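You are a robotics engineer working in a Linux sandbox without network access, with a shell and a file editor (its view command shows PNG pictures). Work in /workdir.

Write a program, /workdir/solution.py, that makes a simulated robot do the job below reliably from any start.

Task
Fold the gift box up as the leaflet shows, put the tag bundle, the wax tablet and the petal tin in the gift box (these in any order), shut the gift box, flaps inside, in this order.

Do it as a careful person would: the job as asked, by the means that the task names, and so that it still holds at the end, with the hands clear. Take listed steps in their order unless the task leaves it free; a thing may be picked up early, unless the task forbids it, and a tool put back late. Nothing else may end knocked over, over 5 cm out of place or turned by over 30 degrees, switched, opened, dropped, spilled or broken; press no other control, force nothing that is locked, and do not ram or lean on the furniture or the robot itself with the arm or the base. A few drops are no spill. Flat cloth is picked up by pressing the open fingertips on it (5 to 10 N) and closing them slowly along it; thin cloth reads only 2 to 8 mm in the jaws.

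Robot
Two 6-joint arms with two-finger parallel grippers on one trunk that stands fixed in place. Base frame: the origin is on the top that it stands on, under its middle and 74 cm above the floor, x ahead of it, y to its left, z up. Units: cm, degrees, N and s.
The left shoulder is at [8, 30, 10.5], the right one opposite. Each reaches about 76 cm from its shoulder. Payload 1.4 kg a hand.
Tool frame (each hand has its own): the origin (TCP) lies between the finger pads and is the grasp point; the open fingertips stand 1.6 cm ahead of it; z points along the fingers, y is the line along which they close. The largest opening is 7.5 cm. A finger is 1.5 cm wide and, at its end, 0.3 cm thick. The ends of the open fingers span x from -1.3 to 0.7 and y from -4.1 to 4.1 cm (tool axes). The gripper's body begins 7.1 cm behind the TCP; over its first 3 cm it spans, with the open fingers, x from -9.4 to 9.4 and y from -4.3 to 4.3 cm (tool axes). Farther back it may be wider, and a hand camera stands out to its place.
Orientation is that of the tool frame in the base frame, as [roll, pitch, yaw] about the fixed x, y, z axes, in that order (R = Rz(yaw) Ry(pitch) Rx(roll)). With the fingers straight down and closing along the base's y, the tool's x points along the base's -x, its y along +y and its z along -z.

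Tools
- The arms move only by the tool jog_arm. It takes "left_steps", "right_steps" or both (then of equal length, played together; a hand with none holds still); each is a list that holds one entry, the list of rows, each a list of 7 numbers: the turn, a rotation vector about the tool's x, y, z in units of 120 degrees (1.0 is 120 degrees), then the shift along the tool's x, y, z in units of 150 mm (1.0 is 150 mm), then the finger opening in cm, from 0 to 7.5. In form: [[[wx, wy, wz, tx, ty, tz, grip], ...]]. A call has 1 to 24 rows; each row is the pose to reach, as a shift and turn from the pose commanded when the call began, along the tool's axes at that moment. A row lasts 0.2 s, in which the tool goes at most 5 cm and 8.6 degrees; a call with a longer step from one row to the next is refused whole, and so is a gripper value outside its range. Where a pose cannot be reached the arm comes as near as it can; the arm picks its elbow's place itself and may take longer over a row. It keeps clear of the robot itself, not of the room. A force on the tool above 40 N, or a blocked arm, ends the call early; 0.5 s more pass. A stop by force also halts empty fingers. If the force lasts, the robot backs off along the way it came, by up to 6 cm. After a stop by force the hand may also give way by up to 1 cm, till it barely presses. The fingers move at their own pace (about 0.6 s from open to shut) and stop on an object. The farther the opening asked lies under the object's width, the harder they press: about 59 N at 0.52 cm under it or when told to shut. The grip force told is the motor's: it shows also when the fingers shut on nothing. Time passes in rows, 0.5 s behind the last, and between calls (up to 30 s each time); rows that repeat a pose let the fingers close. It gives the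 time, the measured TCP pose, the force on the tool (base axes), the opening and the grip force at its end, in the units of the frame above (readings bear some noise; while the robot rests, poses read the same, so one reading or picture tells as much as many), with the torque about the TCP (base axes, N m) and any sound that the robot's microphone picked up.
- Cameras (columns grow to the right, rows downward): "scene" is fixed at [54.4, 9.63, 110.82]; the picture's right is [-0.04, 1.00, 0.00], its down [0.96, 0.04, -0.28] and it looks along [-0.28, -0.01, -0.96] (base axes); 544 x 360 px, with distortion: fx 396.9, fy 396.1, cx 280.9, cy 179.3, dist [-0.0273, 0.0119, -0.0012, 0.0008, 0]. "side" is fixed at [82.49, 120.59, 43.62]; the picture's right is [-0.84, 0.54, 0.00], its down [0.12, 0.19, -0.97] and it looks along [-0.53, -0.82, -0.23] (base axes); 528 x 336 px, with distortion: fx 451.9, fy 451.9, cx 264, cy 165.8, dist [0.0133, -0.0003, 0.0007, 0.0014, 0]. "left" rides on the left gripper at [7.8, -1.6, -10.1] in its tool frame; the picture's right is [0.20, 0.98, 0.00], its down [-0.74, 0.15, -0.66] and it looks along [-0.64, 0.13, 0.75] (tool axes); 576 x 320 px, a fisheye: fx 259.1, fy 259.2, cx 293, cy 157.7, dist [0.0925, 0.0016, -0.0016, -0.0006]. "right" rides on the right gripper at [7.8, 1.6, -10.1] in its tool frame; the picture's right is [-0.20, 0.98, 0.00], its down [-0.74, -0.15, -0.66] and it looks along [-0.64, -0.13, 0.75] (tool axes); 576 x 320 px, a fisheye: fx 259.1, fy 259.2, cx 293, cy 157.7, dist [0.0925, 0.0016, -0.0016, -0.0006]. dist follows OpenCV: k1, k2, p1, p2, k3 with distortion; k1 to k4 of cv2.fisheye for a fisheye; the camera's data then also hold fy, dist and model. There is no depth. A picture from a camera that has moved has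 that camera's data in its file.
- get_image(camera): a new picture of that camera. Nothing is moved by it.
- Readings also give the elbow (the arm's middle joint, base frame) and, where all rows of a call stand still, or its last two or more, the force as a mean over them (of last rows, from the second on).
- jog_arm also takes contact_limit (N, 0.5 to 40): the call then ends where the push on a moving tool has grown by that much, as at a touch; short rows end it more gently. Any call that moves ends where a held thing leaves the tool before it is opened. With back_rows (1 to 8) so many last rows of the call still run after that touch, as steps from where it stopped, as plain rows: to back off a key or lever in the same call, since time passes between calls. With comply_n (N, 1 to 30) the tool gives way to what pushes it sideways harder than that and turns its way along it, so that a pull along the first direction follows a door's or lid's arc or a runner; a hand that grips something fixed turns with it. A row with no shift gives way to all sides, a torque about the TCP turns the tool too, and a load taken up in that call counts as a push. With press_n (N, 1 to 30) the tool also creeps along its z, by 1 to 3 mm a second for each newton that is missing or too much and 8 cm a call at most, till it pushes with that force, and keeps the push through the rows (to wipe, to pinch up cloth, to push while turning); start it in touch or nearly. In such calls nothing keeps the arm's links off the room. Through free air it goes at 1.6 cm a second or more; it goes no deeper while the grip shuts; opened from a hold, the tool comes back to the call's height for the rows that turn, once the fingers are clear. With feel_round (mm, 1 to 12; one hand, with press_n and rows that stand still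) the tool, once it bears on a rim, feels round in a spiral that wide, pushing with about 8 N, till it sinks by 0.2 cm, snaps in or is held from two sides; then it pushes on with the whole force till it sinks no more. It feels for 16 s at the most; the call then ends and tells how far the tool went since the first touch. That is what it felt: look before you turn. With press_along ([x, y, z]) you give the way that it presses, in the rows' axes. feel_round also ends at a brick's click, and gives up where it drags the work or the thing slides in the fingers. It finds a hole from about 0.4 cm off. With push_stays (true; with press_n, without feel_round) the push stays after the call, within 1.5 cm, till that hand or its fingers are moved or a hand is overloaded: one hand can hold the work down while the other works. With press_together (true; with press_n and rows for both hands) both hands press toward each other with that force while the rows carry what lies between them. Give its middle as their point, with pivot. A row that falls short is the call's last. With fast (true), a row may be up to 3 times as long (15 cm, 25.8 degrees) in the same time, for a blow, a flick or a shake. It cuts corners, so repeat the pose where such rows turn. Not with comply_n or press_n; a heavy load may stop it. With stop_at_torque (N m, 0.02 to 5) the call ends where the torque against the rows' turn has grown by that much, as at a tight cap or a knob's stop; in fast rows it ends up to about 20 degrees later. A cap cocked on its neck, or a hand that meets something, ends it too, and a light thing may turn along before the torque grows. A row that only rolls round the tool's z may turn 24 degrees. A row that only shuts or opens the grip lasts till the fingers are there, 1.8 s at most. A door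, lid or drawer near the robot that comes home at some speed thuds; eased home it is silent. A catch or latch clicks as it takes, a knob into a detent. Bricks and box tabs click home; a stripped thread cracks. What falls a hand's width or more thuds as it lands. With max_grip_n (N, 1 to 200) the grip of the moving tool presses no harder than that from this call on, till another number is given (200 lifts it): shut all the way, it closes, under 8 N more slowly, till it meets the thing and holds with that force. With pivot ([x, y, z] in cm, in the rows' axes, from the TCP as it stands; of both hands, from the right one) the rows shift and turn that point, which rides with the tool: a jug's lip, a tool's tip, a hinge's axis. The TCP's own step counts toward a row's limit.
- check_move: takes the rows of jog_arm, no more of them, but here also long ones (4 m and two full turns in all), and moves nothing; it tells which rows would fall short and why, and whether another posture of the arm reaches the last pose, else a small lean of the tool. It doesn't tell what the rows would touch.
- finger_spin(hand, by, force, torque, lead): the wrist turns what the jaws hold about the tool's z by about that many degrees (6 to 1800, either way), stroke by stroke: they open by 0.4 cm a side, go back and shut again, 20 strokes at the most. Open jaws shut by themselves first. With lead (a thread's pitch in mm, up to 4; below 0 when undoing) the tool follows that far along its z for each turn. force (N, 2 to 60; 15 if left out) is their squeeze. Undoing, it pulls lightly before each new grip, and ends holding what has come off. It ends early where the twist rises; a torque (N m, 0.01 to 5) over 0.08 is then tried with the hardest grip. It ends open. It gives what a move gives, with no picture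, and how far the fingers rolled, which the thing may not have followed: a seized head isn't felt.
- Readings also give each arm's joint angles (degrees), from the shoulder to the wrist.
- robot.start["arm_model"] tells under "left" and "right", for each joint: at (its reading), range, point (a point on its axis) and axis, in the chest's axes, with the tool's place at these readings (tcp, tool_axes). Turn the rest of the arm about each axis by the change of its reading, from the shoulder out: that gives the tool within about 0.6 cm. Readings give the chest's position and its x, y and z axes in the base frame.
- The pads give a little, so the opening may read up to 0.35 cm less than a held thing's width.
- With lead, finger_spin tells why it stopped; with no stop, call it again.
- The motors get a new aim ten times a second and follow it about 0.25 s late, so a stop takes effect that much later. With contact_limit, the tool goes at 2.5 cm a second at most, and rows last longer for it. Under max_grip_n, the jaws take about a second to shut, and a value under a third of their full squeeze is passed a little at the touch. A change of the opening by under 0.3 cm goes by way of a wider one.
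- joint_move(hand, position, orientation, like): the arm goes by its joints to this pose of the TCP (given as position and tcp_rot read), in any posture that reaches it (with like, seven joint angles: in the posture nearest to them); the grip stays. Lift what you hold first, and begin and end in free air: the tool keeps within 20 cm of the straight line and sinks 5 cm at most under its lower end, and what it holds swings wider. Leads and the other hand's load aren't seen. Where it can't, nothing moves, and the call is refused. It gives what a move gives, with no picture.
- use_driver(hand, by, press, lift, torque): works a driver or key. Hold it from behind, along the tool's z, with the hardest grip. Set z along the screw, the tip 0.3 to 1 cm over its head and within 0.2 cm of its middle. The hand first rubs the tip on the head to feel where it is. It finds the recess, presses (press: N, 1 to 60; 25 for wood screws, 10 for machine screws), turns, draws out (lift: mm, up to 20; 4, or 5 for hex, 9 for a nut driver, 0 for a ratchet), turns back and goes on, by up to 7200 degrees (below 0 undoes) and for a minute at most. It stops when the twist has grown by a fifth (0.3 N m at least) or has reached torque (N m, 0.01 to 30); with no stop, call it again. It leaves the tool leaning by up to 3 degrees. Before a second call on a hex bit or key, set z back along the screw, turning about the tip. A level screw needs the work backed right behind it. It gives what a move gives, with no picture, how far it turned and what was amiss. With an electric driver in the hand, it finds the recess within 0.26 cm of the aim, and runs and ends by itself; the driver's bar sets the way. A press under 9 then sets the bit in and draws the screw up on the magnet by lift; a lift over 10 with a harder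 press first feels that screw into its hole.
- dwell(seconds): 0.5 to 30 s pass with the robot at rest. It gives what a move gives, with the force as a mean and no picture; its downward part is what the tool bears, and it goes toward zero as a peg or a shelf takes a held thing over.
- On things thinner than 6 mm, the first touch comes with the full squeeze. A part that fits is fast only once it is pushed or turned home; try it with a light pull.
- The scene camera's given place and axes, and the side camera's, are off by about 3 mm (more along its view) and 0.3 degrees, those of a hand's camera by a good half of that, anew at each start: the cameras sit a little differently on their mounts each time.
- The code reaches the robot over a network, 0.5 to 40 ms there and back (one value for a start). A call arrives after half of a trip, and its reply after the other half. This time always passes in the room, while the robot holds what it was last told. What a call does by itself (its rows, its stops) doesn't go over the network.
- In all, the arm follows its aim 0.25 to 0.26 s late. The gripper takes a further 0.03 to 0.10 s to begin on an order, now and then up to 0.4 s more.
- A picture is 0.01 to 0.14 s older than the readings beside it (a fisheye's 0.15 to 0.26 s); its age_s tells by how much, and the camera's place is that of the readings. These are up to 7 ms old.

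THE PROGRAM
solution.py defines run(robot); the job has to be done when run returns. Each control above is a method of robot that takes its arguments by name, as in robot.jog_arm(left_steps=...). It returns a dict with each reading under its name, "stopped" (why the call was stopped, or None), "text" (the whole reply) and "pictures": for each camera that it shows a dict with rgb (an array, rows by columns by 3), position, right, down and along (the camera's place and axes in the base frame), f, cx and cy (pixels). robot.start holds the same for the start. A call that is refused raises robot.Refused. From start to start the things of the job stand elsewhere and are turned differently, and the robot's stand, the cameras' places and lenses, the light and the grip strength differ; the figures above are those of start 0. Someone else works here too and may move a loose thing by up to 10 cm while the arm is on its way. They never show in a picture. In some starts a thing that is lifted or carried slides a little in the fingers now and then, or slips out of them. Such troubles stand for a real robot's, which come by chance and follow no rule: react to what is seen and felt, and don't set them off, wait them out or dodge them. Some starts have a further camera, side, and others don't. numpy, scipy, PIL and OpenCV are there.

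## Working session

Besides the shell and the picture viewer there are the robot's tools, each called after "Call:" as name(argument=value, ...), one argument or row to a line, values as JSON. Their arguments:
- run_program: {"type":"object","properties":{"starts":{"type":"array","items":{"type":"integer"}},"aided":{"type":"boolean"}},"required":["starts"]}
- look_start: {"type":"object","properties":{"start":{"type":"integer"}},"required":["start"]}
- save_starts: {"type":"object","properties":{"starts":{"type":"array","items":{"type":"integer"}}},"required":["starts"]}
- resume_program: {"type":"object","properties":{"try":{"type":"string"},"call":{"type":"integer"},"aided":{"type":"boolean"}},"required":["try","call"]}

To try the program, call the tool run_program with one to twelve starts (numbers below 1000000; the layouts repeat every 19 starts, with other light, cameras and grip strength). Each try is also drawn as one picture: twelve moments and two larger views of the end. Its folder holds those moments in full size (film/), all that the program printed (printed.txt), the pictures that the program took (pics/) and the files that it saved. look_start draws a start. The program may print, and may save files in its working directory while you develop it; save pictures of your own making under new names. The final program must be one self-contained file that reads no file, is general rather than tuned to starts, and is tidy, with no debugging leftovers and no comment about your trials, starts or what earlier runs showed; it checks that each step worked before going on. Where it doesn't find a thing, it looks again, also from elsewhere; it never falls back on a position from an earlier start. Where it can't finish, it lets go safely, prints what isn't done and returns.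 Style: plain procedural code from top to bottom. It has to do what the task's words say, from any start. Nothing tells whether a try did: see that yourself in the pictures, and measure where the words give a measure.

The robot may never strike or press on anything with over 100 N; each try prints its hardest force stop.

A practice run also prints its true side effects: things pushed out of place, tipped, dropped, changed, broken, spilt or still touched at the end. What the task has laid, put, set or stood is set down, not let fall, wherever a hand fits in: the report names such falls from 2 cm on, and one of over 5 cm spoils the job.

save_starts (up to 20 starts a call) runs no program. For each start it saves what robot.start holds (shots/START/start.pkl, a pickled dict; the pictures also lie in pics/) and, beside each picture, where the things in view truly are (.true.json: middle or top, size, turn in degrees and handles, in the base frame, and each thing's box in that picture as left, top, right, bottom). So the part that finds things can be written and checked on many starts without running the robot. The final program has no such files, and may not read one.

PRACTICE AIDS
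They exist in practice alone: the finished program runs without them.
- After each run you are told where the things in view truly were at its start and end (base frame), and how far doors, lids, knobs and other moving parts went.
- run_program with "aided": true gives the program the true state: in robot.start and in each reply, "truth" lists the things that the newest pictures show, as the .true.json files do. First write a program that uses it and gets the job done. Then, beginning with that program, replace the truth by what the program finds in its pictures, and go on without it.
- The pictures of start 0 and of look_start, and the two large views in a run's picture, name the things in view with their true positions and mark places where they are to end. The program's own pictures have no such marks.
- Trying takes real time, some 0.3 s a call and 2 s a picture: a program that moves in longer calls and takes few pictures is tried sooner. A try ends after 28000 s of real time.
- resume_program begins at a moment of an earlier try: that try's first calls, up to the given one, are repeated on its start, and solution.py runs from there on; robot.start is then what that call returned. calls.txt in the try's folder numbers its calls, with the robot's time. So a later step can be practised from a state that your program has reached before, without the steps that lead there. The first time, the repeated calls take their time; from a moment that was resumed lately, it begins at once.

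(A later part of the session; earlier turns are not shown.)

```bash
cd /workdir && cat src/f_fold.py
```

```text
# ---------------------------------------------------------------- ways to fold
# Each of the ways_to_... yields alternatives: for the working hand and then the other, a list of (cost, path) options.

FRONT_WALL = ["inner", "top", "front", ("front ear", 1), ("front ear", -1)]


def at_box(R, place, grip=0.0, push=(0, 0, 0), step=2.0, point=TIP, **more):
    """A stop given in the box's frame."""
    return stop(WORLD["box"] @ placed(R, place, point), grip, WORLD["box"][:3, :3] @ push, step, **more)


def beside(point, shift, grip=None, **more):
    """A stop without push, shifted along the box's axes from another."""
    T = shifted(WORLD["box"][:3, :3] @ shift) @ point["pose"]
    return stop(T, point["grip"] if grip is None else grip, **more)


def nearest_first(place):
    """The hands in the order of their distance from a place."""
    return sorted(HANDS, key=lambda hand: np.linalg.norm((place - ARM[hand]["points"][0])[:2]))


def across(s, lean, pitch=0.0):
    """The fingers down and closing along the box's x, the camera toward side s, leaning to that side and pitched forward."""
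    return turn([0, 1, 0], pitch) @ facing(heading(-90 * s, 90 - lean), heading(90 * s))


def leanings(hand, place, dips=(75, 62, 50)):
    """Orientations in the box's frame round the one that comes naturally to a hand at that place."""
    away = np.asarray(place, float)[:2] - apply(inverse(WORLD["box"]), ARM[hand]["points"][0])[:2]
    azimuth = np.degrees(np.arctan2(away[1], away[0]))
    return [facing(heading(azimuth + swerve, dip), heading(azimuth + swerve, dip + 90)) @ turn(UP, roll)
            for dip in dips for swerve in (-80, -40, 0, 40, 80) for roll in (-110, -80, -45, 0, 45, 80, 110)]


def rest_stop(hand, swung=0):
    """Where a hand waits, raised and out of the way."""
    return stop(true_pose(hand, ARM[hand]["home"] + [swung * SIDE[hand], -15, 0, -5, 0, 0]), ARM[hand]["grip"])


def resting(hand):
    return [(swung / 50, [rest_stop(hand, swung)]) for swung in (0, 20)]


def overhang(place):
    """How far a place on the box lies beyond the table's edge."""
    return apply(inverse(WORLD["table"]) @ WORLD["box"], [*place, 0])[0]


def holding(hand, places, folds):
    """Options for pressing the card on the table with the shut fingertips while the box goes through folds."""
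    flat = ["floor"] + ["back", "lid"] * (WORLD["folds"]["back"] < 10)
    now, later = box_shape(touched=flat), swept(folds, flat)
    for place in places:
        if overhang(place) < -0.8:
            for R in leanings(hand, place):
                yield 0.0, [at_box(R, [*place, 7], shape=now), at_box(R, [*place, CARD + 0.1], step=1.0, shape=now),
                            at_box(R, [*place, CARD], push=-22 * UP, shape=later)]


def stages(*folds):
    """The box's folds in small steps through the given changes."""
    marks = list(itertools.accumulate(folds, lambda done, more: {**done, **more}, initial=WORLD["folds"]))[1:]
    steps = marks[:1]
    for a, b in zip(marks, marks[1:]):
        count = 1 + int(sum(abs(b[name] - a[name]) for name in b) / 21)
        steps += [{name: a[name] * (1 - t) + b[name] * t for name in b} for t in np.linspace(0, 1, count + 1)[1:]]
    return steps


def on_the_way(goal, count):
    """Poses of the box from where it stands to a goal."""
    return [WORLD["box"] @ nudge(between(WORLD["box"], goal) * t) for t in np.linspace(0, 1, count + 1)]


def ways_to_drag(goal):
    """Both hands press on the flat blank and slide it; they go a little farther, since the fingertips creep on it."""
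    options = {hand: [] for hand in HANDS}
    shape = box_shape(touched=[name for name, T in panel_poses(WORLD["folds"]).items() if T[2, 2] > 0.98])
    for hand, (x, y) in itertools.product(HANDS, ((-1, 7.5), (-4.5, 7.5), (-2, 3.5), (-15, 7.5))):
        place = [x, y * SIDE[hand], CARD]
        tips = [apply(box, place) for box in on_the_way(goal, 3)]
        tips[-1] += 0.08 * (tips[-1] - tips[0])
        push = 3.5 * unit(tips[-1] - tips[0]) - 11 * UP
        for R in leanings(hand, place, (80, 65)):
            poses = [placed(WORLD["box"][:3, :3] @ R, tip, TIP) for tip in tips]
            path = [stop(poses[0], 0, step=1.0, shape=shape), stop(poses[0], 0, push * UP, rest=0)] + [stop(T, 0, push, 0.7) for T in poses[1:]]
            path += [stop(poses[-1], 0, push, insist=2), stop(poses[-1], 0, push, insist=2), stop(poses[-1], 0, push * UP), stop(poses[-1], 0)]
            options[hand].append(((7.5 - y - x) / 12, [beside(path[0], 5 * UP), *path, beside(path[-1], 5 * UP)]))
    yield options


def ways_to_raise_side(s):
    """A fingertip goes under the side where it overhangs the table, and bends it up and well over."""
    folds = stages({}, {("side", s): 140})
    arc = [(FLANK + 3.2 * heading(angle)[0], CARD / 2 + 3.2 * heading(angle)[1], inward, down, 0.5) for angle, inward, down in
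           ((0, 0, -1), (30, 1, -2), (60, 2, -1.5), (90, 3, 0), (115, 3, 1.5), (135, 3, 4), (142, 5, 7), (110, 0, 0), (80, 0, 0))]
    way = [(15, 6, 0, 0, 2), (15, -2.8, 0, 0, 1.5), (12.3, -2.8, 0, 0, 1), *arc, (11.5, 3.3, 0, 0, 1), (11.5, 7, 0, 0, 2)]
    for hand in (NEAR[s], NEAR[-s]) if overhang((3.0, 14 * s)) > 0 else ():
        options = []
        for swerve, dip in itertools.product((-40, -20, 0, 20, 40), (35, 45, 52)):
            R = facing(heading((swerve - 90) * s, dip), heading(180))
            path = [at_box(R, [4.4 + min(z, 0) * R[0, 2] / R[2, 2], y * s, z], 0, [0, -inward * s, -down], step) for y, z, inward, down, step in way]
            for point in path[3:8]:
                point.update(insist=4)
            path[9].update(rest=1, wait=30)
            options.append((abs(swerve) / 40 + abs(dip - 45) / 25, path))
        yield {hand: options, OTHER[hand]: holding(OTHER[hand], [(-1, -4 * s), (-4, -4 * s)], folds)}


def twisting(name, marks, grips, seconds):
    """Options for gripping a panel and carrying it through the folds of `marks`, holding the last but one for some seconds.
    A grip is a cost, a place on the flat blank and the fingers' heading there."""
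    folds, peak = stages(*marks), len(stages(*marks[:-1])) - 1
    poses = [WORLD["box"] @ panel_poses(each)[name] for each in folds]
    shapes = [box_shape(each, [name]) for each in folds]
    options, back, card = [], shifted([0, 0, -4.5]), (0.08, 0.6)
    for (cost, place, azimuth), flip in itertools.product(grips, (90, -90)):
        grip = placed(facing(heading(azimuth), heading(azimuth + flip)), [*place, CARD / 2], TIP)
        held = [stop(T @ grip, 0.0, step=1.0, shape=shape) for T, shape in zip(poses, shapes)]
        before = [dict(held[0], pose=held[0]["pose"] @ back, grip=4.0), dict(held[0], grip=4.0, rest=1)]
        after = [dict(held[-1], grip=2.0, rest=1), dict(held[-1], pose=held[-1]["pose"] @ back, grip=2.0)]
        held[0].update(rest=2, width=card)
        held[peak].update(rest=2, width=card, wait=seconds)
        held[-1].update(rest=0)
        options.append((cost, before + held + after))
    return options


def ways_to_turn_ear(name):
    """A hand grips the ear from above and turns it well past square."""
    s, end = name[1], 1 if name[0] == "front ear" else -1
    for first, hand in itertools.product((0, 22), (NEAR[s], NEAR[-s])):
        marks = [{name: max(first, WORLD["folds"][name])}, {name: 140}, {name: 82}]
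        grips = [((first + abs(slant)) / 100, (end * x, 11.2 * s), slant - 90 * s) for x in (8.5, 9.1) for slant in range(-45, 46, 15)]
        places = [(x, y * SIDE[hand]) for x, y in ((0, -5.5), (-3, -5.5), (-9, -5.5), (-15, -5.5), (-19, 0))]
        yield {hand: twisting(name, marks, grips, 15), OTHER[hand]: holding(OTHER[hand], places, stages(*marks))}


def ways_to_raise_front():
    """A finger slips under the overhanging front from the side and swings it upright."""
    folds = stages({}, {"front": 92})
    for hand in nearest_first(WORLD["box"][:3, 3]) if overhang((FRONT, 0)) > 0 else ():
        s, options, knuckle = SIDE[hand], [], np.array([0, 0, -1.6])
        for swerve, dip in itertools.product((0, 15, -15, 30), (30, 40)):
            R = facing(heading((swerve - 90) * s, dip), heading(180))
            path = []
            for angle, y, force in ((-5, 13.5, 0), (-5, 8.75, 0), (0, 8.75, 0), (15, 8.75, 1), (30, 8.75, 2), (45, 8.75, 2), (60, 8.75, 2),
                                    (75, 8.75, 2), (86, 8.75, 2), (94, 8.75, 2), (60, 8.75, 0), (30, 8.75, 0), (30, 13.5, 0)):
                T = panel_poses({"front": angle})["front"]
                under = apply(T, [13.3, y * s, -np.interp(angle, [0, 45, 90], [1.7, 1.4, 0.6])])
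                path.append(at_box(R, under, 0, force * T[:3, 2], 0.8 if path else 2, knuckle, **({"insist": 5} if force else {})))
            path[9].update(wait=10)
            above = at_box(R, [13.3, 13.5 * s, 8], point=knuckle)
            options.append((abs(swerve) / 60, [above, *path, above]))
        yield {hand: options, OTHER[hand]: holding(OTHER[hand], [(0.3, -4 * s), (-0.7, -4 * s)], folds)}


def ways_to_crease_top():
    """A hand grips the inner wall from above and tips it over the front wall's upper creases."""
    for total, front in ((85, 68), (80, 65), (75, 60)):
        marks = [{"front": 86, "top": 2, "inner": 2}, {"front": 92, "top": 40, "inner": 10},
                 {"front": front, "top": total - 10, "inner": 10}, {"front": 58, "top": total / 2, "inner": 3}]
        folds, count = stages(*marks), len(stages(*marks[:-1]))
        out = apply(panel_poses(WORLD["folds"])["inner"], [15.5, 0, 0])[0] - apply(panel_poses(folds[0])["inner"], [12.6, 0, 0])[0] - 1.3
        for hand in HANDS:
            s, options = SIDE[hand], []
            grips = [(abs(slant) / 100 + (85 - total) / 20, (12.6, y * s), 180 + slant * s) for slant in (-15, 0, 15, 30, 45) for y in (2, 5)]
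            for cost, path in twisting("inner", marks, grips, 20):
                for point in path[3:2 + count]:
                    point.update(push=-6 * UP, insist=2)
                entry = [beside(point, [out, 0, 0], 6.0, step=1.0, shape=point["shape"]) for point in path[:2]]
                options.append((cost, [*entry, dict(path[1], grip=2.0), *path[2:]]))
            yield {hand: options, OTHER[hand]: holding(OTHER[hand], [(-3, -4 * s), (-1, -4 * s), (-2, -6 * s)], folds)}


def ways_to_roll_wall():
    """One fingertip draws the inner wall over and down; the jaws then pinch both walls, and slide down them to push the tabs home."""
    folds = stages({}, {"front": 90, "top": 70}, {"top": 90, "inner": 90})
    shape = box_shape(touched=FRONT_WALL)
    top, inner = WORLD["folds"]["top"], WORLD["folds"]["inner"]
    spots = [apply(panel_poses({"front": front, "top": top + more, "inner": inner})["inner"], [13.8, 0, 0])[::2]
             for front, more in ((WORLD["folds"]["front"], 0), (62, 3), (80, 8), (90, 20))]
    way = [(spots[0][0] + 1.2, 10, 5, 0, 0), (*spots[0] + [1.2, 0.2], 5, 0, 0), (*spots[1], 5, 1, 0), (*spots[2], 5, 2, 0), (*spots[3], 5, 3, 2),
           (2.6, min(4.9, spots[3][1]), 5, 2, 6)]
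    if top + inner > 100:
        x, _, z = apply(panel_poses(WORLD["folds"])["front"], [9.6, 0, 0])
        way = [(x - 4.8, 10, WIDE, 0, 0), (x - 4.8, max(z, 1), WIDE, 0, 0), (1.5, 2.8, 7, 2, 0), (-0.4, 3.4, 7, 4, 0), (0.2, 3.9, 6.4, 4, 0)]
    way += [(2.7, 3.8, 4.6, 0, 8), (3.0, 2.8, 3.7, 0, 9), (3.6, 1.9, 3.0, 0, 9), (4.2, 1.4, 2.3, 0, 6), (4.7, 1.1, 1.7, 0, 3)]
    pinch = [(5.9, 1.2, 0.2, 0), (5.5, 1.2, 0.2, 0), (6.3, 1.2, 0.2, 0), (5.9, 1.2, 0.87, 0), (5.9, 0.7, 0.87, 12),
             (6.1, 0.5, 0.87, 18), (5.9, 0.6, 0.87, 0)]
    again = [(4.7, 1.1, 3.6, 0), (5.6, 1.1, 1.8, 0)] + pinch
    for hand in nearest_first(WORLD["box"][:3, 3]):
        s, options = SIDE[hand], []
        for lean, y in itertools.product((0, 12, 24, 36), (0, 2)):
            R = across(s, lean)
            path = [at_box(R, [x, y * s, z], grip, [-back, 0, -down], 0.8, TIP - R[0] * grip / 2, shape=shape) for x, z, grip, back, down in way]
            for point in path[3:]:
                point.update(insist=6)
            path += [at_box(R, [x, y * s, z], grip, -down * UP, rest=1, width=(0.6, 2.2)) for x, z, grip, down in pinch]
            path += 2 * [at_box(R, [x, y * s, z], grip, -down * UP, rest=1, unless=2) for x, z, grip, down in again]
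            path += [at_box(R, [5.9, y * s, 1.3], 3.0, rest=1, shape=shape), at_box(R, [5.9, y * s, 9], 3.0)]
            options.append((lean / 100 + y / 10, path))
        yield {hand: options, OTHER[hand]: holding(OTHER[hand], [(-3, -2 * s), (-3, -5 * s), (-1.5, -5 * s)], folds)}


def handling(motions):
    """Options for gripping the double front wall and taking the tray through a motion: a cost, and poses with a downward push."""
    shape = box_shape(touched=FRONT_WALL)
    for (cost, motion), s, lean, y in itertools.product(motions, (1, -1), (0, 15, 30, 45), (0, 4)):
        grip = placed(across(s, lean), [5.9, y * s, 2.3], TIP)
        held = [stop(box @ grip, 0.3, -down * UP, 1.2) for box, down in motion]
        for point in (held[0], held[-1]):
            point.update(rest=2, width=(0.6, 1.5))
        before = [beside(held[0], 6 * UP, 3.0, shape=shape), beside(held[0], 0 * UP, 2.2, step=1.0, rest=1, shape=shape)]
        yield cost + lean / 100 + y / 10, before + held + [beside(held[-1], 0 * UP, 2.8, rest=2), beside(held[-1], 6 * UP, 2.8, step=1.2)]


def ways_to_carry(goal):
    boxes = on_the_way(goal, 4)
    motion = [(box, 0) for box in [boxes[0], *(shifted(0.4 * UP) @ box for box in boxes), goal]]
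    for hand in nearest_first(apply(goal, [FRONT, 0, 0])):
        yield {hand: handling([(0, motion)]), OTHER[hand]: resting(OTHER[hand])}


def ways_to_raise_back():
    """The tray is tipped over on its back wall, which the table holds flat."""
    motions = []
    for top, ahead in itertools.product((90, 80, 70), (0, 3, 6)):
        angles = top * np.array([0, 0.15, 0.35, 0.55, 0.8, 1, 0.8, 0.55, 0.35, 0.15, 0])
        motion = [(WORLD["box"] @ shifted([ahead * angle / 90, 0, 0]) @ about([-FRONT, 0, CARD / 2], [0, -1, 0], angle), down)
                  for angle, down in zip(angles, (0, 6, 10, 10, 10, 10, 3, 0, 0, 0, 0))]
        motions.append(((90 - top) / 12 + ahead / 10, motion))
    for hand in HANDS:
        options = list(handling(motions))
        for _, path in options:
            path[7].update(rest=1, wait=30)
        yield {hand: options, OTHER[hand]: resting(OTHER[hand])}


def floor_places(y):
    return [(3, y), (0.5, y), (-2.5, y)]


def ways_to_turn_wing(s):
    """A hand grips the wing from the flap's end and turns it as far as it goes."""
    name = ("wing", s)
    for hand in nearest_first(apply(WORLD["box"], [-18, 10 * s, 0])):
        options = []
        for first in (20, 32):
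            marks = [{name: max(first, WORLD["folds"][name])}, {name: 143}, {name: 88}]
            options += twisting(name, marks, [(first / 100, (-18, 10.9 * s), -slant * s) for slant in (8, 15, 21, 26)], 30)
        yield {hand: options, OTHER[hand]: holding(OTHER[hand], floor_places(-3 * s), stages(*marks))}


def ways_to_turn_flap():
    """A hand grips the flap by its edge and turns it over while it lowers the lid."""
    back, lid = WORLD["folds"]["back"], WORLD["folds"]["lid"]
    for share, hand in itertools.product((0.75, 0.5, 0.25), nearest_first(apply(WORLD["box"], [-18, 0, 0]))):
        marks = [{"flap": max(20, WORLD["folds"]["flap"])}, {"flap": 126, "back": back * share, "lid": lid * share},
                 {"flap": 72, "back": back * 0.9, "lid": lid}]
        grips = [(abs(slant) / 100 + abs(y) / 20 + 1.5 - 2 * share, (-23.2, y), slant) for slant in range(-45, 46, 15) for y in (-4, 0, 4)]
        yield {hand: twisting("flap", marks, grips, 8), OTHER[hand]: holding(OTHER[hand], floor_places(3) + floor_places(-3), stages(*marks))}


# Shutting, row by row. The hand on the lid: the back wall's and the lid's angle, its opening, its push ahead and down.
# The hand in front: its place ahead and up, its push back and down. Last, what is done at that stop.
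PLOUGHING = [(50, 0, 0, 0.5, 0, 6.6, 2.7, 0.5, 0, {"rest": 0}),
             (65, 1, 0, 1, 1, 6.6, 2.7, 1, 0, {"insist": 2}),
             (78, 2, 0.8, 2, 1.5, 6.6, 2.7, 1.5, 0, {"insist": 2}),
             (90, 4, 1.6, 3, 2, 6.6, 2.7, 2.5, 0, {"insist": 3}),
             (90, 14, 2.4, 4.5, 2.5, 6.6, 2.7, 4, 0, {"insist": 4}),
             (90, 28, 3.2, 4.5, 3.5, 6.6, 2.7, 4, 0, {"insist": 5}),
             (90, 45, 4.2, 4.5, 4, 6.6, 2.7, 4, 0, {"insist": 5}),
             (90, 55, 5.5, 4.5, 4, 6.6, 2.7, 4, 0, {"insist": 5}),
             (90, 60, 6.8, 4, 4, 6.6, 2.7, 4, 0, {"insist": 5}),
             (90, 60, 6.8, 0.5, 4, 6.6, 2.7, 0, 0, {}),
             (90, 60, 6.6, 0.5, 4, 9, 3.5, 0, 0, {}),
             (90, 60, 6.6, 0.5, 4, 9, 9, 0, 0, {"insist": 3})]
TUCKING = [(90, 60, 6.6, 0.5, 4, 8.5, 6.3, 0, 0, {"insist": 3}),
           (90, 60, 6.6, 0.5, 4, 6.6, 6.3, 0, 0, {"insist": 3}),
           (90, 60, 6.6, 1.5, 4, 5.4, 6.2, 3, 0, {"insist": 3}),
           (90, 62, 6.6, 3, 5, 4.4, 5.8, 5, 0, {"insist": 3}),
           (90, 68, 6.6, 3, 7, 4.5, 4.8, 5, 1, {"insist": 3}),
           (90, 76, 6.6, 3, 12, 4.6, 4.7, 5, 1, {"insist": 3}),
           (90, 84, 6.6, 3, 17, 4.8, 4.7, 4, 1, {"insist": 3}),
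           (90, 88, 6.6, 3, 19, 5.0, 4.8, 3, 0, {"insist": 3}),
           (90, 88, 6.6, 3, 7, 5.0, 4.8, 3, 0, {}),
           (90, 88, 6.6, 0.5, 6, 7.5, 5.5, 0, 0, {}),
           (90, 88, 6.6, 0.5, 5, 9, 9, 0, 0, {"rest": 2})]
LIFTING = [(90, 56, 6.6, 0.5, 0, 9, 9, 0, 0, {"rest": 2})]
PRESSING = [(90, 92, 6.6, 0.5, 12, 9, 9, 0, 0, {"rest": 1, "wait": 30}),
            (90, 92, 6.6, 0, 0, 9, 9, 0, 0, {}),
            (84, 75, 7.5, 0, 0, 9, 9, 0, 0, {})]


def on_lid(stance, back, lid, along, off, grip=0.0, push=(0, 0, 0), **more):
    R = across(*stance, -np.interp(back + lid, [45, 80, 150, 180], [52, 33, 33, 13]))
    spot = apply(panel_poses({"back": back, "lid": lid})["lid"], [-10.55 - along, 0, -off])
    return at_box(R, spot, grip, push, 0.8, TIP + [0, np.sign(R[0, 1]) * (grip / 2 + 0.15), 0], stance=stance, **more)


def lid_path(stance, rows, bent=0.0):
    """One fingertip ploughs the lid over till the other stands behind the back wall.
    A lid that is soft from being bent is pushed near its crease, so that the back wall rises first."""
    return [on_lid(stance, back, max(lid, min(60, bent + lid / 4)), np.interp(lid, [28, 60], [np.interp(bent, [8, 30], [6, 1.5]), 6]), 0,
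                   grip, [ahead, 0, -down], **more) for back, lid, grip, ahead, down, *_, more in rows]


def in_front(stance, x, z, back=0.0, down=0.0):
    return at_box(across(*stance, 22), [x, 0, z], 0, [-back, 0, -down], 1.0, stance=stance)


def front_path(stance, rows):
    return [in_front(stance, *row[5:9]) for row in rows]


def ways_to_shut():
    """One hand brings the lid over, while the other backs the front wall, tucks the flap in and presses the lid home."""
    back, lid = WORLD["folds"]["back"], WORLD["folds"]["lid"]
    rows = [(max(back, first), *row) for first, *row in PLOUGHING] + TUCKING + PRESSING
    behind, ahead = [], []
    for stance in itertools.product((1, -1), (0, 15, 30)):
        path = [on_lid(stance, back, lid, along, off) for along, off in ((13, 3.5), (12, 3.5), (11, 3.3), (8, 1.5))] + lid_path(stance, rows, lid)
        path[0].update(shape=box_shape())
        behind.append((stance[1] / 40, path))
        ahead.append((stance[1] / 40, [in_front(stance, x, z) for x, z in ((9, 8), (8, 2.7), (6.6, 2.7), (6.6, 2.7))] + front_path(stance, rows)))
    for hand in nearest_first(apply(WORLD["box"], [-18, 0, 0])):
        yield {hand: behind, OTHER[hand]: ahead}


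def ways_to_put(name, goals):
    """A hand grips a thing across its width, carries it round its own base, no higher than it must, and sets it down at one of the goals."""
    start, (length, width, _), shape = WORLD["things"][name], THINGS[name], box_shape(touched=["floor"])
    for hand in nearest_first(start[:3, 3]):
        base, options = complex(*ARM[hand]["points"][0][:2]), []

        def polar(T):
            away = complex(*T[:2, 3]) - base
            return np.array([abs(away), np.angle(away, deg=True), (yaw_of(T) - np.angle(away, deg=True)) % 360])

        for (cost, goal), flip, end, lean in itertools.product(goals, range(0, 360, 180 if length > width else 45), (0, 180), (0, 15, -12, 30, -24, 45)):
            first, last = start @ on_table(0, 0, flip), goal @ on_table(0, 0, end)
            way = [on_table(base.real, base.imag, swung) @ on_table(radius, 0, rolled) for radius, swung, rolled in np.linspace(polar(first), polar(last), 9)]
            above = [shifted(np.interp(shape[0].query(T[:3, 3] + HEIGHT * UP)[0], [9, 13], [5.3, 2.6]) * UP) @ T for T in way]
            R = facing(heading(180, 90 - lean), heading(0))
            grip = placed(R, [0, 0, 0.4 + 0.6 * abs(R[2, 2]) + 0.8 * abs(R[2, 0])], [-0.25, 0, 1.0])
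            gripped = {"rest": 2, "width": (width - 0.6, width + 0.4)}
            path = [stop(shifted(6 * UP) @ first @ grip, WIDE, thing=name), stop(first @ grip, min(WIDE, width + 2.5), step=1.0, rest=1),
                    dict(stop(first @ grip, 0, **gripped), rest=7), *(stop(T @ grip, 0, load=T) for T in above),
                    stop(shifted(0.8 * UP) @ last @ grip, 0, step=1.0), stop(last @ grip, 0, -2 * UP, 0.4, **gripped),
                    stop(last @ grip, width + 0.5, rest=2), stop(shifted(7 * UP) @ last @ grip, width + 0.5, step=1.0)]
            path[-5].update(gripped)
            options.append((cost + abs(lean) / 50 + np.abs(polar(first) - polar(last))[2] / 600, [dict(point, shape=shape) for point in path]))
        yield {hand: options, OTHER[hand]: resting(OTHER[hand])}
```

```bash
cd /workdir && cat src/d_plan.py; cat src/dbg.py dev/aid.py dev/begin.py
```

```text
# ---------------------------------------------------------------- keeping clear

EASY, IMPOSSIBLE = 2.2, 10.0  # costs of plans

# Balls (x, y, z, radius) that fill a finger (y from its pad outward) and the rest of a hand, in the tool's frame.
FINGER = np.array([[-0.1, 0.2, 1.1, 0.5], [-0.6, 0.3, -0.2, 0.8], [-0.5, 0.5, -1.8, 1.0], [-2.2, 0.5, -1.9, 1.0],
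                   [-0.8, 1.0, -4.2, 1.4], [-3.6, 0.9, -3.8, 1.3], [-6.0, 0.7, -5.1, 1.3], [-8.5, 0.5, -5.9, 1.2],
                   [-1.0, 0.6, -6.3, 1.6]])
PALM = np.array([[-0.6, -3, -8, 1.5], [-0.6, 3, -8, 1.5], [-0.6, 0, -8, 1.5], [-8, -3, -8, 1.5], [-8, 3, -8, 1.5],
                 [-8, 0, -8.3, 1.8], [-4.4, -3, -8, 1.5], [-4.4, 3, -8, 1.5], [-4.4, 0, -10.5, 3], [-4.4, 0, -13.5, 3],
                 [-4.4, 0, -16.7, 3.6], [1, 0, -11.3, 0.9], [3.2, 0, -11.3, 1.1], [5.5, 0, -11.3, 1.3]])
MAST = np.array([[0, 0, 1.5, 4.4], [0, 0, 6, 3]] + [[-0.243 * z, 0, 8 + z, 1.8] for z in range(2, 50, 3)])
# Balls that fill the shoulder, upper arm, forearm and wrist in the square posture, from the arm's foot.
LINKS = [np.array([[x, 0, z, radius] for x, z, radius in balls]) for balls in (
    [(0, 3, 4), (2, 10.5, 4.3)], [(2, z, 3.4) for z in (16, 21, 26, 31)],
    [(2, 37, 4.5), (3, 42.5, 5.4), (7, 43, 4), (11, 43, 3.5), (15, 43, 3.5), (19, 43, 3.5), (23, 43, 4), (26.5, 43, 4.3)],
    [(30.5, 38, 3.6), (30.5, 35.5, 3.3), (33.8, 35.5, 3.7)])]


def carried(T, balls):
    centres = apply(T, balls[..., :3])
    return np.concatenate([centres, np.broadcast_to(balls[..., 3:], centres.shape[:-1] + (1,))], -1)


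def hand_balls(hand, grip):
    """The fingers' balls, from the tips back and in pairs, then the rest of the hand's."""
    fingers = np.stack([FINGER, FINGER * [1, -1, 1, 1]], 1).reshape(-1, 4)
    shut = np.vstack([fingers, PALM, [8.3, -1.6 * SIDE[hand], -10.8, 1.7]])
    outward = np.zeros_like(shut)
    outward[:len(fingers), 1] = np.sign(fingers[:, 1]) / 2
    return shut + np.multiply.outer(grip, outward)


def arm_balls(hand, q, grip, truly=True):
    """Balls that fill the hand and then the arm, where they truly are or where the motors think they are."""
    links, foot = link_motions(hand, q + truly * unseen(hand, q)), np.r_[ARM[hand]["points"][0, :2], 0, 0]
    balls = np.concatenate([carried(links[-1] @ ARM[hand]["tool"], hand_balls(hand, grip))]
                           + [carried(T, own + foot) for T, own in zip(links, LINKS)], -2)
    return balls + truly * np.r_[ARM[hand]["shift"], 0]


HAND = 2 * len(FINGER) + len(PALM) + 1


def gap(a, b):
    """The least distance between two sets of balls."""
    a, b = np.reshape(a, (-1, 4)), np.reshape(b, (-1, 4))
    return (cdist(a[:, :3], b[:, :3]) - a[:, 3:] - b[:, 3]).min(initial=99.0)


def plates():
    """Balls that fill the plates that the arms stand on."""
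    return [[*(ARM[hand]["points"][0][:2] + [0, y]), -4.5, 5.5] for hand in HANDS for y in (-7.5, -4, 4, 7.5)]


def self_gap(hand, q, grip):
    balls = arm_balls(hand, np.atleast_2d(q), grip, False)
    own = np.linalg.norm(balls[:, :HAND, None, :3] - balls[:, None, HAND:HAND + 11, :3], axis=3)
    return min(gap(balls, MAST), gap(balls[:, :HAND], plates()), (own - balls[:, :HAND, None, 3] - balls[:, None, HAND:HAND + 11, 3]).min())


def box_points(box, folds):
    """Points all over the card, panel by panel."""
    poses = panel_poses(folds)
    return {name: apply(box @ poses[name], GRIDS[name]) for name in PANELS}


def box_shape(changes=None, touched=(), box=None):
    """The box, with some folds changed, as an obstacle: all of it for a hand, less the touched panels for its fingers."""
    points = box_points(WORLD["box"] if box is None else box, {**WORLD["folds"], **(changes or {})})
    untouched = [points[name] for name in points if name not in touched]
    return cKDTree(np.vstack(list(points.values()))), np.vstack(untouched + [-99 * UP])


def swept(folds, touched=()):
    """The shape that the box sweeps on its way through folds."""
    shapes = [box_shape(each, touched) for each in folds]
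    return cKDTree(np.unique(np.vstack([tree.data for tree, _ in shapes]), axis=0)), np.unique(np.vstack([rest for _, rest in shapes]), axis=0)


def finger_gap(T, grip, points):
    x, y, z = apply(inverse(T), points).T
    y = np.abs(y) - grip / 2
    thickness = np.minimum(0.76 - 0.29 * z, 2.2)
    slope = 0.75 * (z - np.interp(x, [-9.4, -6, -4, -2, -0.7, 0.7], [-5, -3.9, -2.4, 0, 1.6, 3.4]))
    return np.max([-y, y - thickness, x - 0.6, -9.4 - x, z - 1.6, -7.1 - z, slope], axis=0).min()


def filling(name):
    """Balls that fill a thing, in its own frame."""
    length, width, height = THINGS[name]
    spots = [(x, y) for x in np.linspace(-1, 1, 5) * (length / 2 - 0.9) for y in np.linspace(-1, 1, 3) * (width / 2 - 0.9)]
    return np.array([[x, y, height - 0.9, 1.0] for x, y in spots if length > width or np.hypot(x, y) < width / 2 - 0.6])


def thing_balls(but=()):
    return np.vstack([plates()] + [carried(T, filling(name)) for name, T in WORLD["things"].items() if name not in but])


def box_gap(shape, balls):
    return min(9, (shape[0].query(balls[:, :3], distance_upper_bound=9)[0] - balls[:, 3]).min())


def margins(hand, path, qs):
    """How much room a path leaves to each kind of obstacle, in units of what is just comfortable; the quick checks come first."""
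    grip, thing = np.array([point["grip"] for point in path]), path[0].get("thing")
    yield "joints", min(room(hand, qs).min() - 2, 100 - np.abs(np.diff(qs, axis=0)).max(initial=0)) / 8
    balls = arm_balls(hand, qs, grip)
    ahead, aside, height = np.moveaxis(apply(inverse(WORLD["table"]), balls[..., :3]), -1, 0)
    yield "table", (np.maximum(ahead, height) - balls[..., 3])[:, 4:HAND].min() / 0.7
    behind, right, left = WORLD["bounds"]
    yield "walls", (np.min([ahead + height / 2 - behind, aside - right, left - aside], axis=0) - balls[..., 3]).min()
    told = qs + lag_for(hand, qs, [point["push"] for point in path])
    yield "lag", room(hand, told).min() / 2
    yield "itself", (self_gap(hand, told, grip) - 1.3) / 1.5
    yield "things", gap(balls[:, :HAND], thing_balls([thing])) / 0.8
    shaped = [(point, own[len(FINGER) * 2:]) for point, own in zip(path, balls) if "shape" in point]
    yield "palm", min([box_gap(point["shape"], own) for point, own in shaped] + [9])
    yield "fingers", min([finger_gap(point["pose"], point["grip"], point["shape"][1]) for point, _ in shaped] + [9]) / 0.4
    loads = [(point["shape"], own, carried(point["load"], filling(thing))) for point, own in shaped if "load" in point]
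    yield "load", min([min(box_gap(shape, load), gap(load, [*MAST, own[len(PALM) + 1]]) / 4) for shape, own, load in loads] + [9]) / 0.3


def strain(margin):
    return np.exp(-max(margin, -3)) + (IMPOSSIBLE + 2) * (margin < 0)


def path_joints(hand, path):
    return joints_for(hand, np.array([point["pose"] for point in path]))


def is_near(T, point):
    D = T - point["pose"]
    return np.linalg.norm(D[:3, 3]) < 2.5 and np.linalg.norm(D[:3, :3]) < 0.25


def shortlist(hand, options, count):
    """The best few of the possible (cost, path) options, with what they cost once their lack of room is counted.
    One that begins where the hand is counts as cheaper, and one like a try that has failed as dearer."""
    best, marks = [], [(-1, aimed(hand))] + [(0.5, WORLD["box"] @ T) for T in ARM[hand]["failed"]]
    options = [(cost + sum(more for more, T in marks if len(path) > 1 and is_near(T, path[0])), path) for cost, path in options]
    for cost, path in sorted(options, key=lambda option: option[0]):
        limit = best[-1][0] if len(best) == count else IMPOSSIBLE
        if cost > limit:
            break
        for _, margin in margins(hand, path, path_joints(hand, path)):
            cost += strain(margin)
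            if cost > limit:
                break
        else:
            best = sorted(best + [(cost, path)], key=lambda option: option[0])[:count]
    return best


def both_ways(hand, path):
    """An arm's balls at each stop of a path: where they truly are, and where the motors are told to be."""
    qs, grip = path_joints(hand, path), np.array([point["grip"] for point in path])
    return np.array([arm_balls(hand, qs, grip), arm_balls(hand, qs + lag_for(hand, qs, [point["push"] for point in path]), grip, False)])


def arms_gap(first, second):
    """The least gap between two arms; paths of the same length are run side by side."""
    if first.shape == second.shape:
        return min(gap(a, b) for a, b in zip(np.concatenate(first), np.concatenate(second)))
    return min(gap(a, b) for a, b in zip(first, second))


def choose(options):
    """The pair of paths, one of each hand's options, that leaves most room, and its cost."""
    lists, best = [], (np.inf, None)
    for hand, count in zip(options, (24, 150)):
        lists.append([(cost, path, both_ways(hand, path)) for cost, path in shortlist(hand, options[hand], count)])
        if not lists[-1]:
            return best
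    for first, second in sorted(itertools.product(*lists), key=lambda pair: pair[0][0] + pair[1][0]):
        if first[0] + second[0] > best[0] - 0.1:
            break
        cost = first[0] + second[0] + strain((arms_gap(first[2], second[2]) - 1) / 2)
        if cost < best[0]:
            best = (cost, dict(zip(options, (first[1], second[1]))))
    return best


def cheapest(plans):
    """The first easy one of the (cost, plan) pairs, or else the best."""
    best = (np.inf, None)
    for count, plan in enumerate(plans):
        best = min(best, plan, key=lambda option: option[0])
        if best[0] < min(EASY + 0.15 * count, IMPOSSIBLE):
            break
    return best


def reach(hand, goal):
    """Swing a hand through free air to a stop, by the shortest way found that keeps clear."""
    first, last, grip = ARM[hand]["aim"], joints_for(hand, goal["pose"]), max(goal["grip"], ARM[hand]["grip"])
    if np.abs(first - last).max() < 0.5 and goal["grip"] == ARM[hand]["grip"]:
        return True
    other, shape, chance = both_ways(OTHER[hand], [here(OTHER[hand])]), box_shape(), np.random.default_rng(0)

    def leeway(qs):
        path = [stop(T, grip, shape=shape) for T in true_pose(hand, qs)]
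        for name, margin in margins(hand, path, qs):
            yield margin / {"joints": 1, "walls": 1, "fingers": 4}.get(name, 2)
        yield (arms_gap(both_ways(hand, path), other) - 1) / 2

    def cost_of(way, limit):
        way = [first, *way]
        qs = np.vstack([np.linspace(a, b, 2 + int(np.abs((b - a) * [1, 1, 1, 0.7, 0.6, 0.4]).max() / 4)) for a, b in zip(way, way[1:])])
        cost = len(qs) / 80
        for margin, allowance in zip(leeway(qs), allowances):
            cost += strain(margin + allowance)
            if cost > limit:
                break
        return cost

    allowances = [max(0, 0.1 - min(ends)) for ends in zip(leeway(first[None]), leeway(last[None]))]
    raised = [[joints_for(hand, shifted(height * UP) @ true_pose(hand, q)) for q in (first, last)] for height in (5, 10, 16)]
    ways = [[last]] + [way + [last] for a, b in raised for way in ([a], [b], [a, b], [a, ARM[hand]["home"], b])]
    ways += [[(first + last) / 2 + chance.normal([0, -5, -15, 0, 0, 0], [20, 12, 15, 20, 15, 25]), last] for _ in range(200)]
    best = (np.inf, None)
    for count, way in enumerate(ways):
        best = min(best, (cost_of(way, best[0]), way), key=lambda option: option[0])
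        if best[0] < min(1.5 + count / 12, IMPOSSIBLE):
            break
    if best[0] > 4: print("   reach", hand, "%.1f" % best[0])  # DEV
    if not swing(hand, best[1], goal["grip"]):
        return False
    miss = between(chain(hand, last)[0], read_pose(hand))
    if np.linalg.norm(miss[:3]) > 0.8 or np.linalg.norm(miss[3:]) > 2:
        print("   resync", hand, miss)  # DEV
        ARM[hand]["told"] = ARM[hand]["told"] @ nudge(miss)
        return follow({hand: [goal]}, rest=1)
    return True

import pickle, time, os
np.set_printoptions(precision=2, suppress=True, linewidth=170)
LOG=[]; TRUTH={}; OBS=[]
def note(reply):
    WORLD["readings"].update(reply)
    WORLD["clicks"] = WORLD.get("clicks",0) + str(reply.get("heard")).count("click")
    if reply.get("truth"): TRUTH.update({x["name"]:x for x in reply["truth"]})
    LOG.append({"n":len(LOG)+1+WORLD.get("n0",0),"r":reply,"arm":{h:dict(ARM[h]) for h in ARM},"world":{k:(dict(v) if isinstance(v,dict) else v) for k,v in WORLD.items() if k not in("robot","readings")}})
    extra=[l for l in reply["text"].split("\n") if not l.startswith(("time","left_","right_","chest","left joints","right joints","stops so far","hardest press","taken","every row"))]
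    if extra: print("   [%d]"%LOG[-1]["n"],"; ".join(extra).replace("out of reach, approached as far as the arm can","short")[:200])
    return reply
SHORT = {"right front ear": "FE+", "left front ear": "FE-", "right back ear": "BE+", "left back ear": "BE-", "right side": "S+", "left side": "S-", "front wall": "FW", "wall top": "WT", "inner wall": "IW", "back wall": "BW", "lid": "LID", "lid flap": "FLAP", "right lid wing": "W+", "left lid wing": "W-"}
PIV={'back wall':(-6.25,0),'front wall':(6.25,0),'left side':(0,-9.15),'right side':(0,9.15)}
def true_box(truth=None):
    t={x['name']:x for x in (truth or WORLD["readings"].get("truth",[]))}; a=[];b=[]
    for n,p in PIV.items():
        if 'gift box '+n in t: a.append(complex(*p)); b.append(complex(*t['gift box '+n]['pivot'][:2]))
    if len(a)<2:
        if 'gift box' in t: return on_table(*t['gift box']['centre'][:2],t['gift box']['yaw']-90)
        return WORLD["box"]
    a=np.array(a);b=np.array(b); r=np.sum((b-b.mean())*np.conj(a-a.mean())); r/=abs(r); c=b.mean()-r*a.mean()
    return on_table(c.real,c.imag,np.degrees(np.angle(r)))
TOLD={}
def tell(label,*hands,full=False):
    t={x["name"]:x for x in WORLD["readings"].get("truth",[])}
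    B=true_box(); D=inverse(WORLD["box"])@B
    out="[%d] %s:"%(len(LOG)+WORLD.get("n0",0),label)
    if max(abs(D[0,3]),abs(D[1,3]),abs(yaw_of(D))/6)>0.12: out+=" box(%.1f %.1f %.1f)"%(D[0,3],D[1,3],yaw_of(D))
    if "gift box" in t and t["gift box"]["tilt"]: out+=" tilt%g"%t["gift box"]["tilt"]
    for n,s in SHORT.items():
        if "gift box "+n in t:
            a=t["gift box "+n]["now"]
            if abs(a-(0 if full else TOLD.get(s,0)))>0.9: out+=" %s=%.0f"%(s,a); TOLD[s]=a
    for h in hands:
        f=lambda v:"(%s)"%" ".join("%.1f"%x for x in v)
        p=apply(inverse(B)@where(h),TIP)
        out+=" | %s tip%s d%s F%s"%(h[0],f(p),f(p-apply(inverse(B)@aimed(h),TIP)),"(%.0f %.0f %.0f)"%tuple(B[:3,:3].T@WORLD["readings"][h+"_wrist_force"]))
        if 0.05<WORLD["readings"][h+"_width"]<7.3: out+=" w%.2f"%WORLD["readings"][h+"_width"]
    print(out)
def save_state(name):
    pickle.dump({"arm":ARM,"world":{k:v for k,v in WORLD.items() if k not in("robot","readings")},"n":len(LOG)+WORLD.get("n0",0)},open("state_%s.pkl"%name,"wb"))
    print("STATE",name,"at call",len(LOG)+WORLD.get("n0",0))
def load_state(robot,blob):
    import base64
    d=pickle.loads(base64.b64decode(blob))
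    ARM.update({h:{"failed":[],**a} for h,a in d["arm"].items()}); WORLD.update(d["world"]); WORLD.update(robot=robot,readings=dict(robot.start),n0=d["n"])
def dump(robot):
    pickle.dump({"log":LOG,"obs":OBS,"start":robot.start},open("log.pkl","wb"))
def chk(label,hand,Ts,grip,other=None,ogrip=0):
    q=joints_for(hand,np.reshape(Ts,(-1,4,4))); o=OTHER[hand]
    oq=ARM[o]['aim'] if other is None else joints_for(o,other)
    b=arm_balls(hand,q,grip)
    print("%s: room %.0f self %.1f other %.1f/%.1f table %.1f"%(label,room(hand,q).min(),self_gap(hand,q,grip),gap(b,arm_balls(o,oq,ogrip)),gap(arm_balls(hand,q,grip,False),arm_balls(o,oq,ogrip,False)),(b[:,4:HAND,2]-b[:,4:HAND,3]).min()),q[room(hand,q).argmin()].round(0))
TRUE_NAME={"right front ear":("front ear",1),"left front ear":("front ear",-1),"right back ear":("back ear",1),"left back ear":("back ear",-1),"right side":("side",1),"left side":("side",-1),"front wall":"front","wall top":"top","inner wall":"inner","back wall":"back","lid":"lid","lid flap":"flap","right lid wing":("wing",1),"left lid wing":("wing",-1)}
def true_folds():
    return {TRUE_NAME[x["name"][9:]]:x["now"] for x in WORLD["readings"].get("truth",[]) if x["name"][9:] in TRUE_NAME}
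def show(label,cost,paths):
    out="PLAN %s %.2f"%(label,cost); bw=[]
    for h,path in (paths or {}).items():
        qs=joints_for(h,np.array([p["pose"] for p in path])); bw.append(both_ways(h,path))
        T=inverse(WORLD["box"])@path[min(1,len(path)-1)]["pose"]; z=T[:3,2]
        out+=" | %s az%.0f dip%.0f cam%.0f"%(h[0],np.degrees(np.arctan2(z[1],z[0])),np.degrees(np.arcsin(np.clip(-z[2],-1,1))),yaw_of(T))+"".join(" %s %.1f"%m for m in margins(h,path,qs) if m[1]<1.5)
    if len(bw)==2: out+=" | gap %.1f"%arms_gap(*bw)
    print(out); return paths
def why(l,h,opts,n=2):
    R=[]
    for c,p in opts:
        qs=joints_for(h,np.array([x['pose'] for x in p])); m=dict(margins(h,p,qs)); R.append((sum(strain(v) for v in m.values())-min(m['joints'],0),c,m,qs))
    for t,c,m,qs in sorted(R,key=lambda r:r[0])[:n]:
        print('WHY',l,h[0],'%.1f c=%.2f'%(t,c),' '.join('%s %.1f'%kv for kv in m.items() if kv[1]<1),qs[0].astype(int),qs[room(h,qs).argmin()].astype(int))
def find_things():
    TRUTH.update({x["name"]:x for x in WORLD["robot"].start["truth"] if x["name"] not in TRUTH})
    if len(true_things())<3: look('side')
    tell('cal'); sync(); print('things',list(WORLD['things']))
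def observe(pictures,loose=()):
    OBS.append({'pics':[p['n'] for p in pictures],'loose':loose,'world':{k:WORLD[k] for k in ('box','folds','things')}})
    for e in LOG:
        if e['n']>=pictures[0]['n'] and e['r'].get('truth'): WORLD['readings']['truth']=e['r']['truth']; sync()
def main(robot):
    if BLOB: load_state(robot,BLOB)
    else: survey(robot)
    ok = make(TRAY, stands_at_edge) and (WORLD['folds']['flap']>40 or make(BACK, stands_on_table)) and make(LID, stands_on_table) and make(PACK, stands_on_table) and make(LID + SHUT, stands_on_table)
    print("RESULT", ok)
def run(robot):
    t=time.process_time()
    try: main(robot)
    finally: dump(robot); print("cpu %.0f calls %d time %.0f"%(time.process_time()-t,len(LOG),WORLD["readings"]["time"]))
def true_things():
    return {n:shifted(t['foot_top_z'][0]*UP)@on_table(*t['centre'][:2],t['yaw']+90) for n,t in TRUTH.items() if n in THINGS}
def sync():
    WORLD['box']=true_box(); WORLD['folds']={**WORLD['folds'],**true_folds()}; WORLD['things']={**WORLD['things'],**true_things()}
def wait(t): note(WORLD['robot'].dwell(seconds=t))
_look=look
def look(camera):
    p=_look(camera); p['n']=LOG[-1]['n']; return p
```

```bash
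cd /workdir && head -60 runs/045_start0/printed.txt | cut -c1-220
```

```text
PLAN lock the inner wall 2.65 | r az90 dip66 cam-90 joints 1.0 palm 0.4 fingers 1.3 | l az-4 dip50 cam70 | gap 2.5
[220]   4: FE+=91 FE-=91 BE+=83 BE-=82 S+=80 S-=80 FW=85 WT=56 IW=2 | r tip(6.8 -2.0 6.4) d(-0.4 0.0 -0.3) F(8 4 2) w5.00
[221]   5: FE+=101 FE-=101 S+=82 S-=82 FW=92 WT=57 IW=7 | r tip(5.8 -2.0 5.8) d(0.0 -0.0 0.0) F(10 4 5) w4.96
[222]   6: IW=14 | r tip(5.6 -2.1 5.4) d(0.5 -0.1 0.5) F(8 2 9) w4.95
[223]   7: FE+=94 FE-=94 S+=91 S-=91 FW=91 WT=98 | r tip(5.3 -2.1 3.1) d(0.4 -0.2 -0.7) F(2 1 8) w4.60
[224]   8: IW=24 | r tip(4.4 -2.1 2.3) d(-0.4 -0.2 -0.5) F(6 2 9) w3.69
[225]   9: FE+=92 FE-=92 IW=45 | r tip(4.9 -2.3 1.4) d(-0.1 -0.4 -0.5) F(1 0 9) w2.87
   [226] stopped in row 1 (right hand): the held thing left the tool; the commanded pose is now the measured one
[227]   10: FE+=90 FE-=90 IW=53 | r tip(5.2 -2.2 1.4) d(-0.1 -0.2 0.1) F(-9 -4 2) w2.58
[228]   11: S+=89 S-=89 WT=88 IW=70 | r tip(5.4 -2.1 1.4) d(-0.1 -0.1 0.3) F(-7 -4 0) w1.96
[229]   12: S+=88 WT=70 IW=110 | r tip(6.0 -2.2 1.6) d(0.1 -0.2 0.4) F(-9 -7 0) w0.86
[230]   13: | r tip(5.9 -2.0 1.6) d(0.4 -0.1 0.4) F(6 0 6) w0.86
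[231]   14: | r tip(6.1 -2.2 1.6) d(-0.2 -0.3 0.4) F(-8 -7 1) w0.86
[232]   15: S-=88 FW=90 IW=108 | r tip(5.8 -2.2 0.9) d(-0.0 -0.2 -0.3) F(2 -0 2) w1.05
   [233] stopped in row 3 (right hand): the held thing left the tool; the commanded pose is now the measured one
[234]   16: | r tip(5.7 -2.5 -0.2) d(-0.1 -0.5 -0.9) F(2 -1 12) w0.89
[235]   17: WT=75 IW=105 | r tip(5.8 -2.8 -0.3) d(-0.2 -0.8 -0.8) F(-4 -2 14) w0.97
[236]   18: | r tip(5.9 -2.3 0.1) d(0.0 -0.3 -0.5) F(7 4 1) w0.97
[237]   19: IW=103 | r tip(4.6 -2.2 0.7) d(-0.0 -0.2 -0.4) F(7 3 1) w3.63
[238]   20: WT=77 IW=102 | r tip(5.7 -2.0 1.3) d(0.1 0.1 0.3) F(-7 -4 -1) w1.85
[239]   21: IW=103 | r tip(6.0 -1.9 1.3) d(0.2 0.1 0.2) F(-7 -6 -1) w0.85
[240]   22: | r tip(5.9 -1.8 1.4) d(0.4 0.2 0.2) F(8 4 3) w0.85
[241]   23: | r tip(6.1 -2.0 1.3) d(-0.2 0.0 0.1) F(-7 -5 0) w0.85
[242]   24: | r tip(5.9 -1.8 1.4) d(0.1 0.2 0.2) F(7 5 3) w0.95
   [243] heard: click, click
[243]   25: WT=80 IW=100 | r tip(5.8 -1.9 0.7) d(-0.0 0.1 -0.0) F(2 -1 13) w0.94
[244]   37: | r tip(5.7 -2.5 0.4) d(-0.1 -0.5 -0.9) F(-1 -1 -3) w3.06
[245]   38: | r tip(5.9 -1.8 8.5) d(0.1 0.2 -0.5) F(0 -1 -4) w3.06
   resync left [-0.18 -0.12 -0.01 -2.08  1.59  0.57]
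[253] after lock the inner wall: FE+=90 FE-=90 BE+=83 BE-=82 S+=89 S-=89 FW=89 WT=80 IW=99
PLAN raise the back wall 1.03 | l az-90 dip60 cam90 joints 1.1 | r az7 dip72 cam-174 joints 1.2 | gap 21.9
[256]   2: | l tip(6.0 0.1 2.6) d(0.1 0.1 0.3) F(-1 1 2) w2.20
[257]   3: box(-0.1 -0.0 0.2) IW=101 | l tip(6.1 -0.0 2.6) d(0.0 0.0 0.3) F(-3 2 2) w0.89
[258]   8: box(-7.5 -0.1 -1.6) tilt81 BE+=89 BE-=89 FW=91 WT=81 IW=99 BW=82 | l tip(-1.4 -0.2 12.9) d(-0.5 -0.3 0.6) F(-4 -0 15) w1.03
[260]   13: box(-0.0 -0.0 1.1) tilt1 BE+=84 BE-=84 WT=77 IW=104 BW=40 | l tip(6.2 0.1 2.8) d(0.2 0.2 0.5) F(-8 5 -2) w0.87
[261]   14: box(-0.0 -0.1 1.5) FW=90 IW=102 | l tip(5.9 0.0 2.5) d(-0.1 0.1 0.2) F(-8 5 -1) w2.78
[262]   15: box(-0.0 -0.1 1.5) | l tip(5.9 -0.1 7.6) d(-0.0 -0.0 -0.8) F(-3 2 -3) w2.78
[265] after raise the back wall: FE+=90 FE-=90 BE+=84 BE-=84 S+=89 S-=89 FW=90 WT=76 IW=102
PLAN turn a wing in 2.10 | l az-28 dip44 cam-119 joints 0.9 palm 0.3 fingers 1.1 | r az127 dip62 cam-102 | gap 5.9
   resync left [-0.1   0.34 -0.1   0.27 -0.28  3.62]
[272]   2: box(0.2 -0.1 -1.2) BE-=83 BW=27 LID=-2 W+=-2 | l tip(-17.5 10.6 6.8) d(-2.3 -0.0 -1.5) F(-9 1 7) w4.01
[273]   3: box(0.6 -0.5 -2.4) BW=30 W+=1 | l tip(-18.5 11.2 6.3) d(-2.7 0.6 -2.0) F(-8 3 8)
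   FAILED
   resync left [ 0.62  1.03  0.73  1.15  1.17 -3.34]
[283] after turn a wing in: FE+=90 FE-=90 BE+=83 BE-=83 S+=89 S-=89 FW=90 WT=76 IW=102 W+=2
PLAN turn a wing in 1.81 | l az-23 dip40 cam-125 palm 0.3 fingers 1.1 | r az89 dip75 cam-137 | gap 6.0
[289]   2: W+=0 | l tip(-15.6 10.7 7.0) d(0.1 0.2 -0.4) F(-3 -2 3) w4.01
[290]   3: BW=32 | l tip(-15.6 10.6 7.4) d(0.0 0.2 0.1) F(3 1 -1)
   FAILED
[299] after turn a wing in: FE+=90 FE-=90 BE+=83 BE-=83 S+=89 S-=89 FW=90 WT=76 IW=102
PLAN turn a wing in 2.36 | l az-23 dip39 cam-125 palm 0.3 fingers 1.1 | r az49 dip75 cam-131 | gap 5.0
[305]   2: BW=28 | l tip(-15.6 10.9 6.8) d(0.1 0.4 -0.4) F(-3 -1 4) w3.99
[306]   3: BW=32 | l tip(-15.8 10.7 7.2) d(-0.1 0.2 -0.0) F(2 1 -3)
   FAILED
[315] after turn a wing in: FE+=90 FE-=90 BE+=83 BE-=83 S+=89 S-=89 FW=90 WT=76 IW=102
PLAN turn a wing in 2.41 | l az-24 dip35 cam-118 joints 0.9 itself 0.7 palm 0.3 fingers 1.1 | r az89 dip62 cam-91 | gap 5.5
   resync left [-0.01  0.48 -0.07  0.01  0.56  3.6 ]
[322]   2: BW=28 | l tip(-15.7 10.8 6.9) d(0.3 0.1 0.1) F(-3 0 3) w4.00
[323]   3: BW=32 | l tip(-15.8 10.7 7.2) d(0.1 -0.1 0.3) F(5 -0 2)
   FAILED
```

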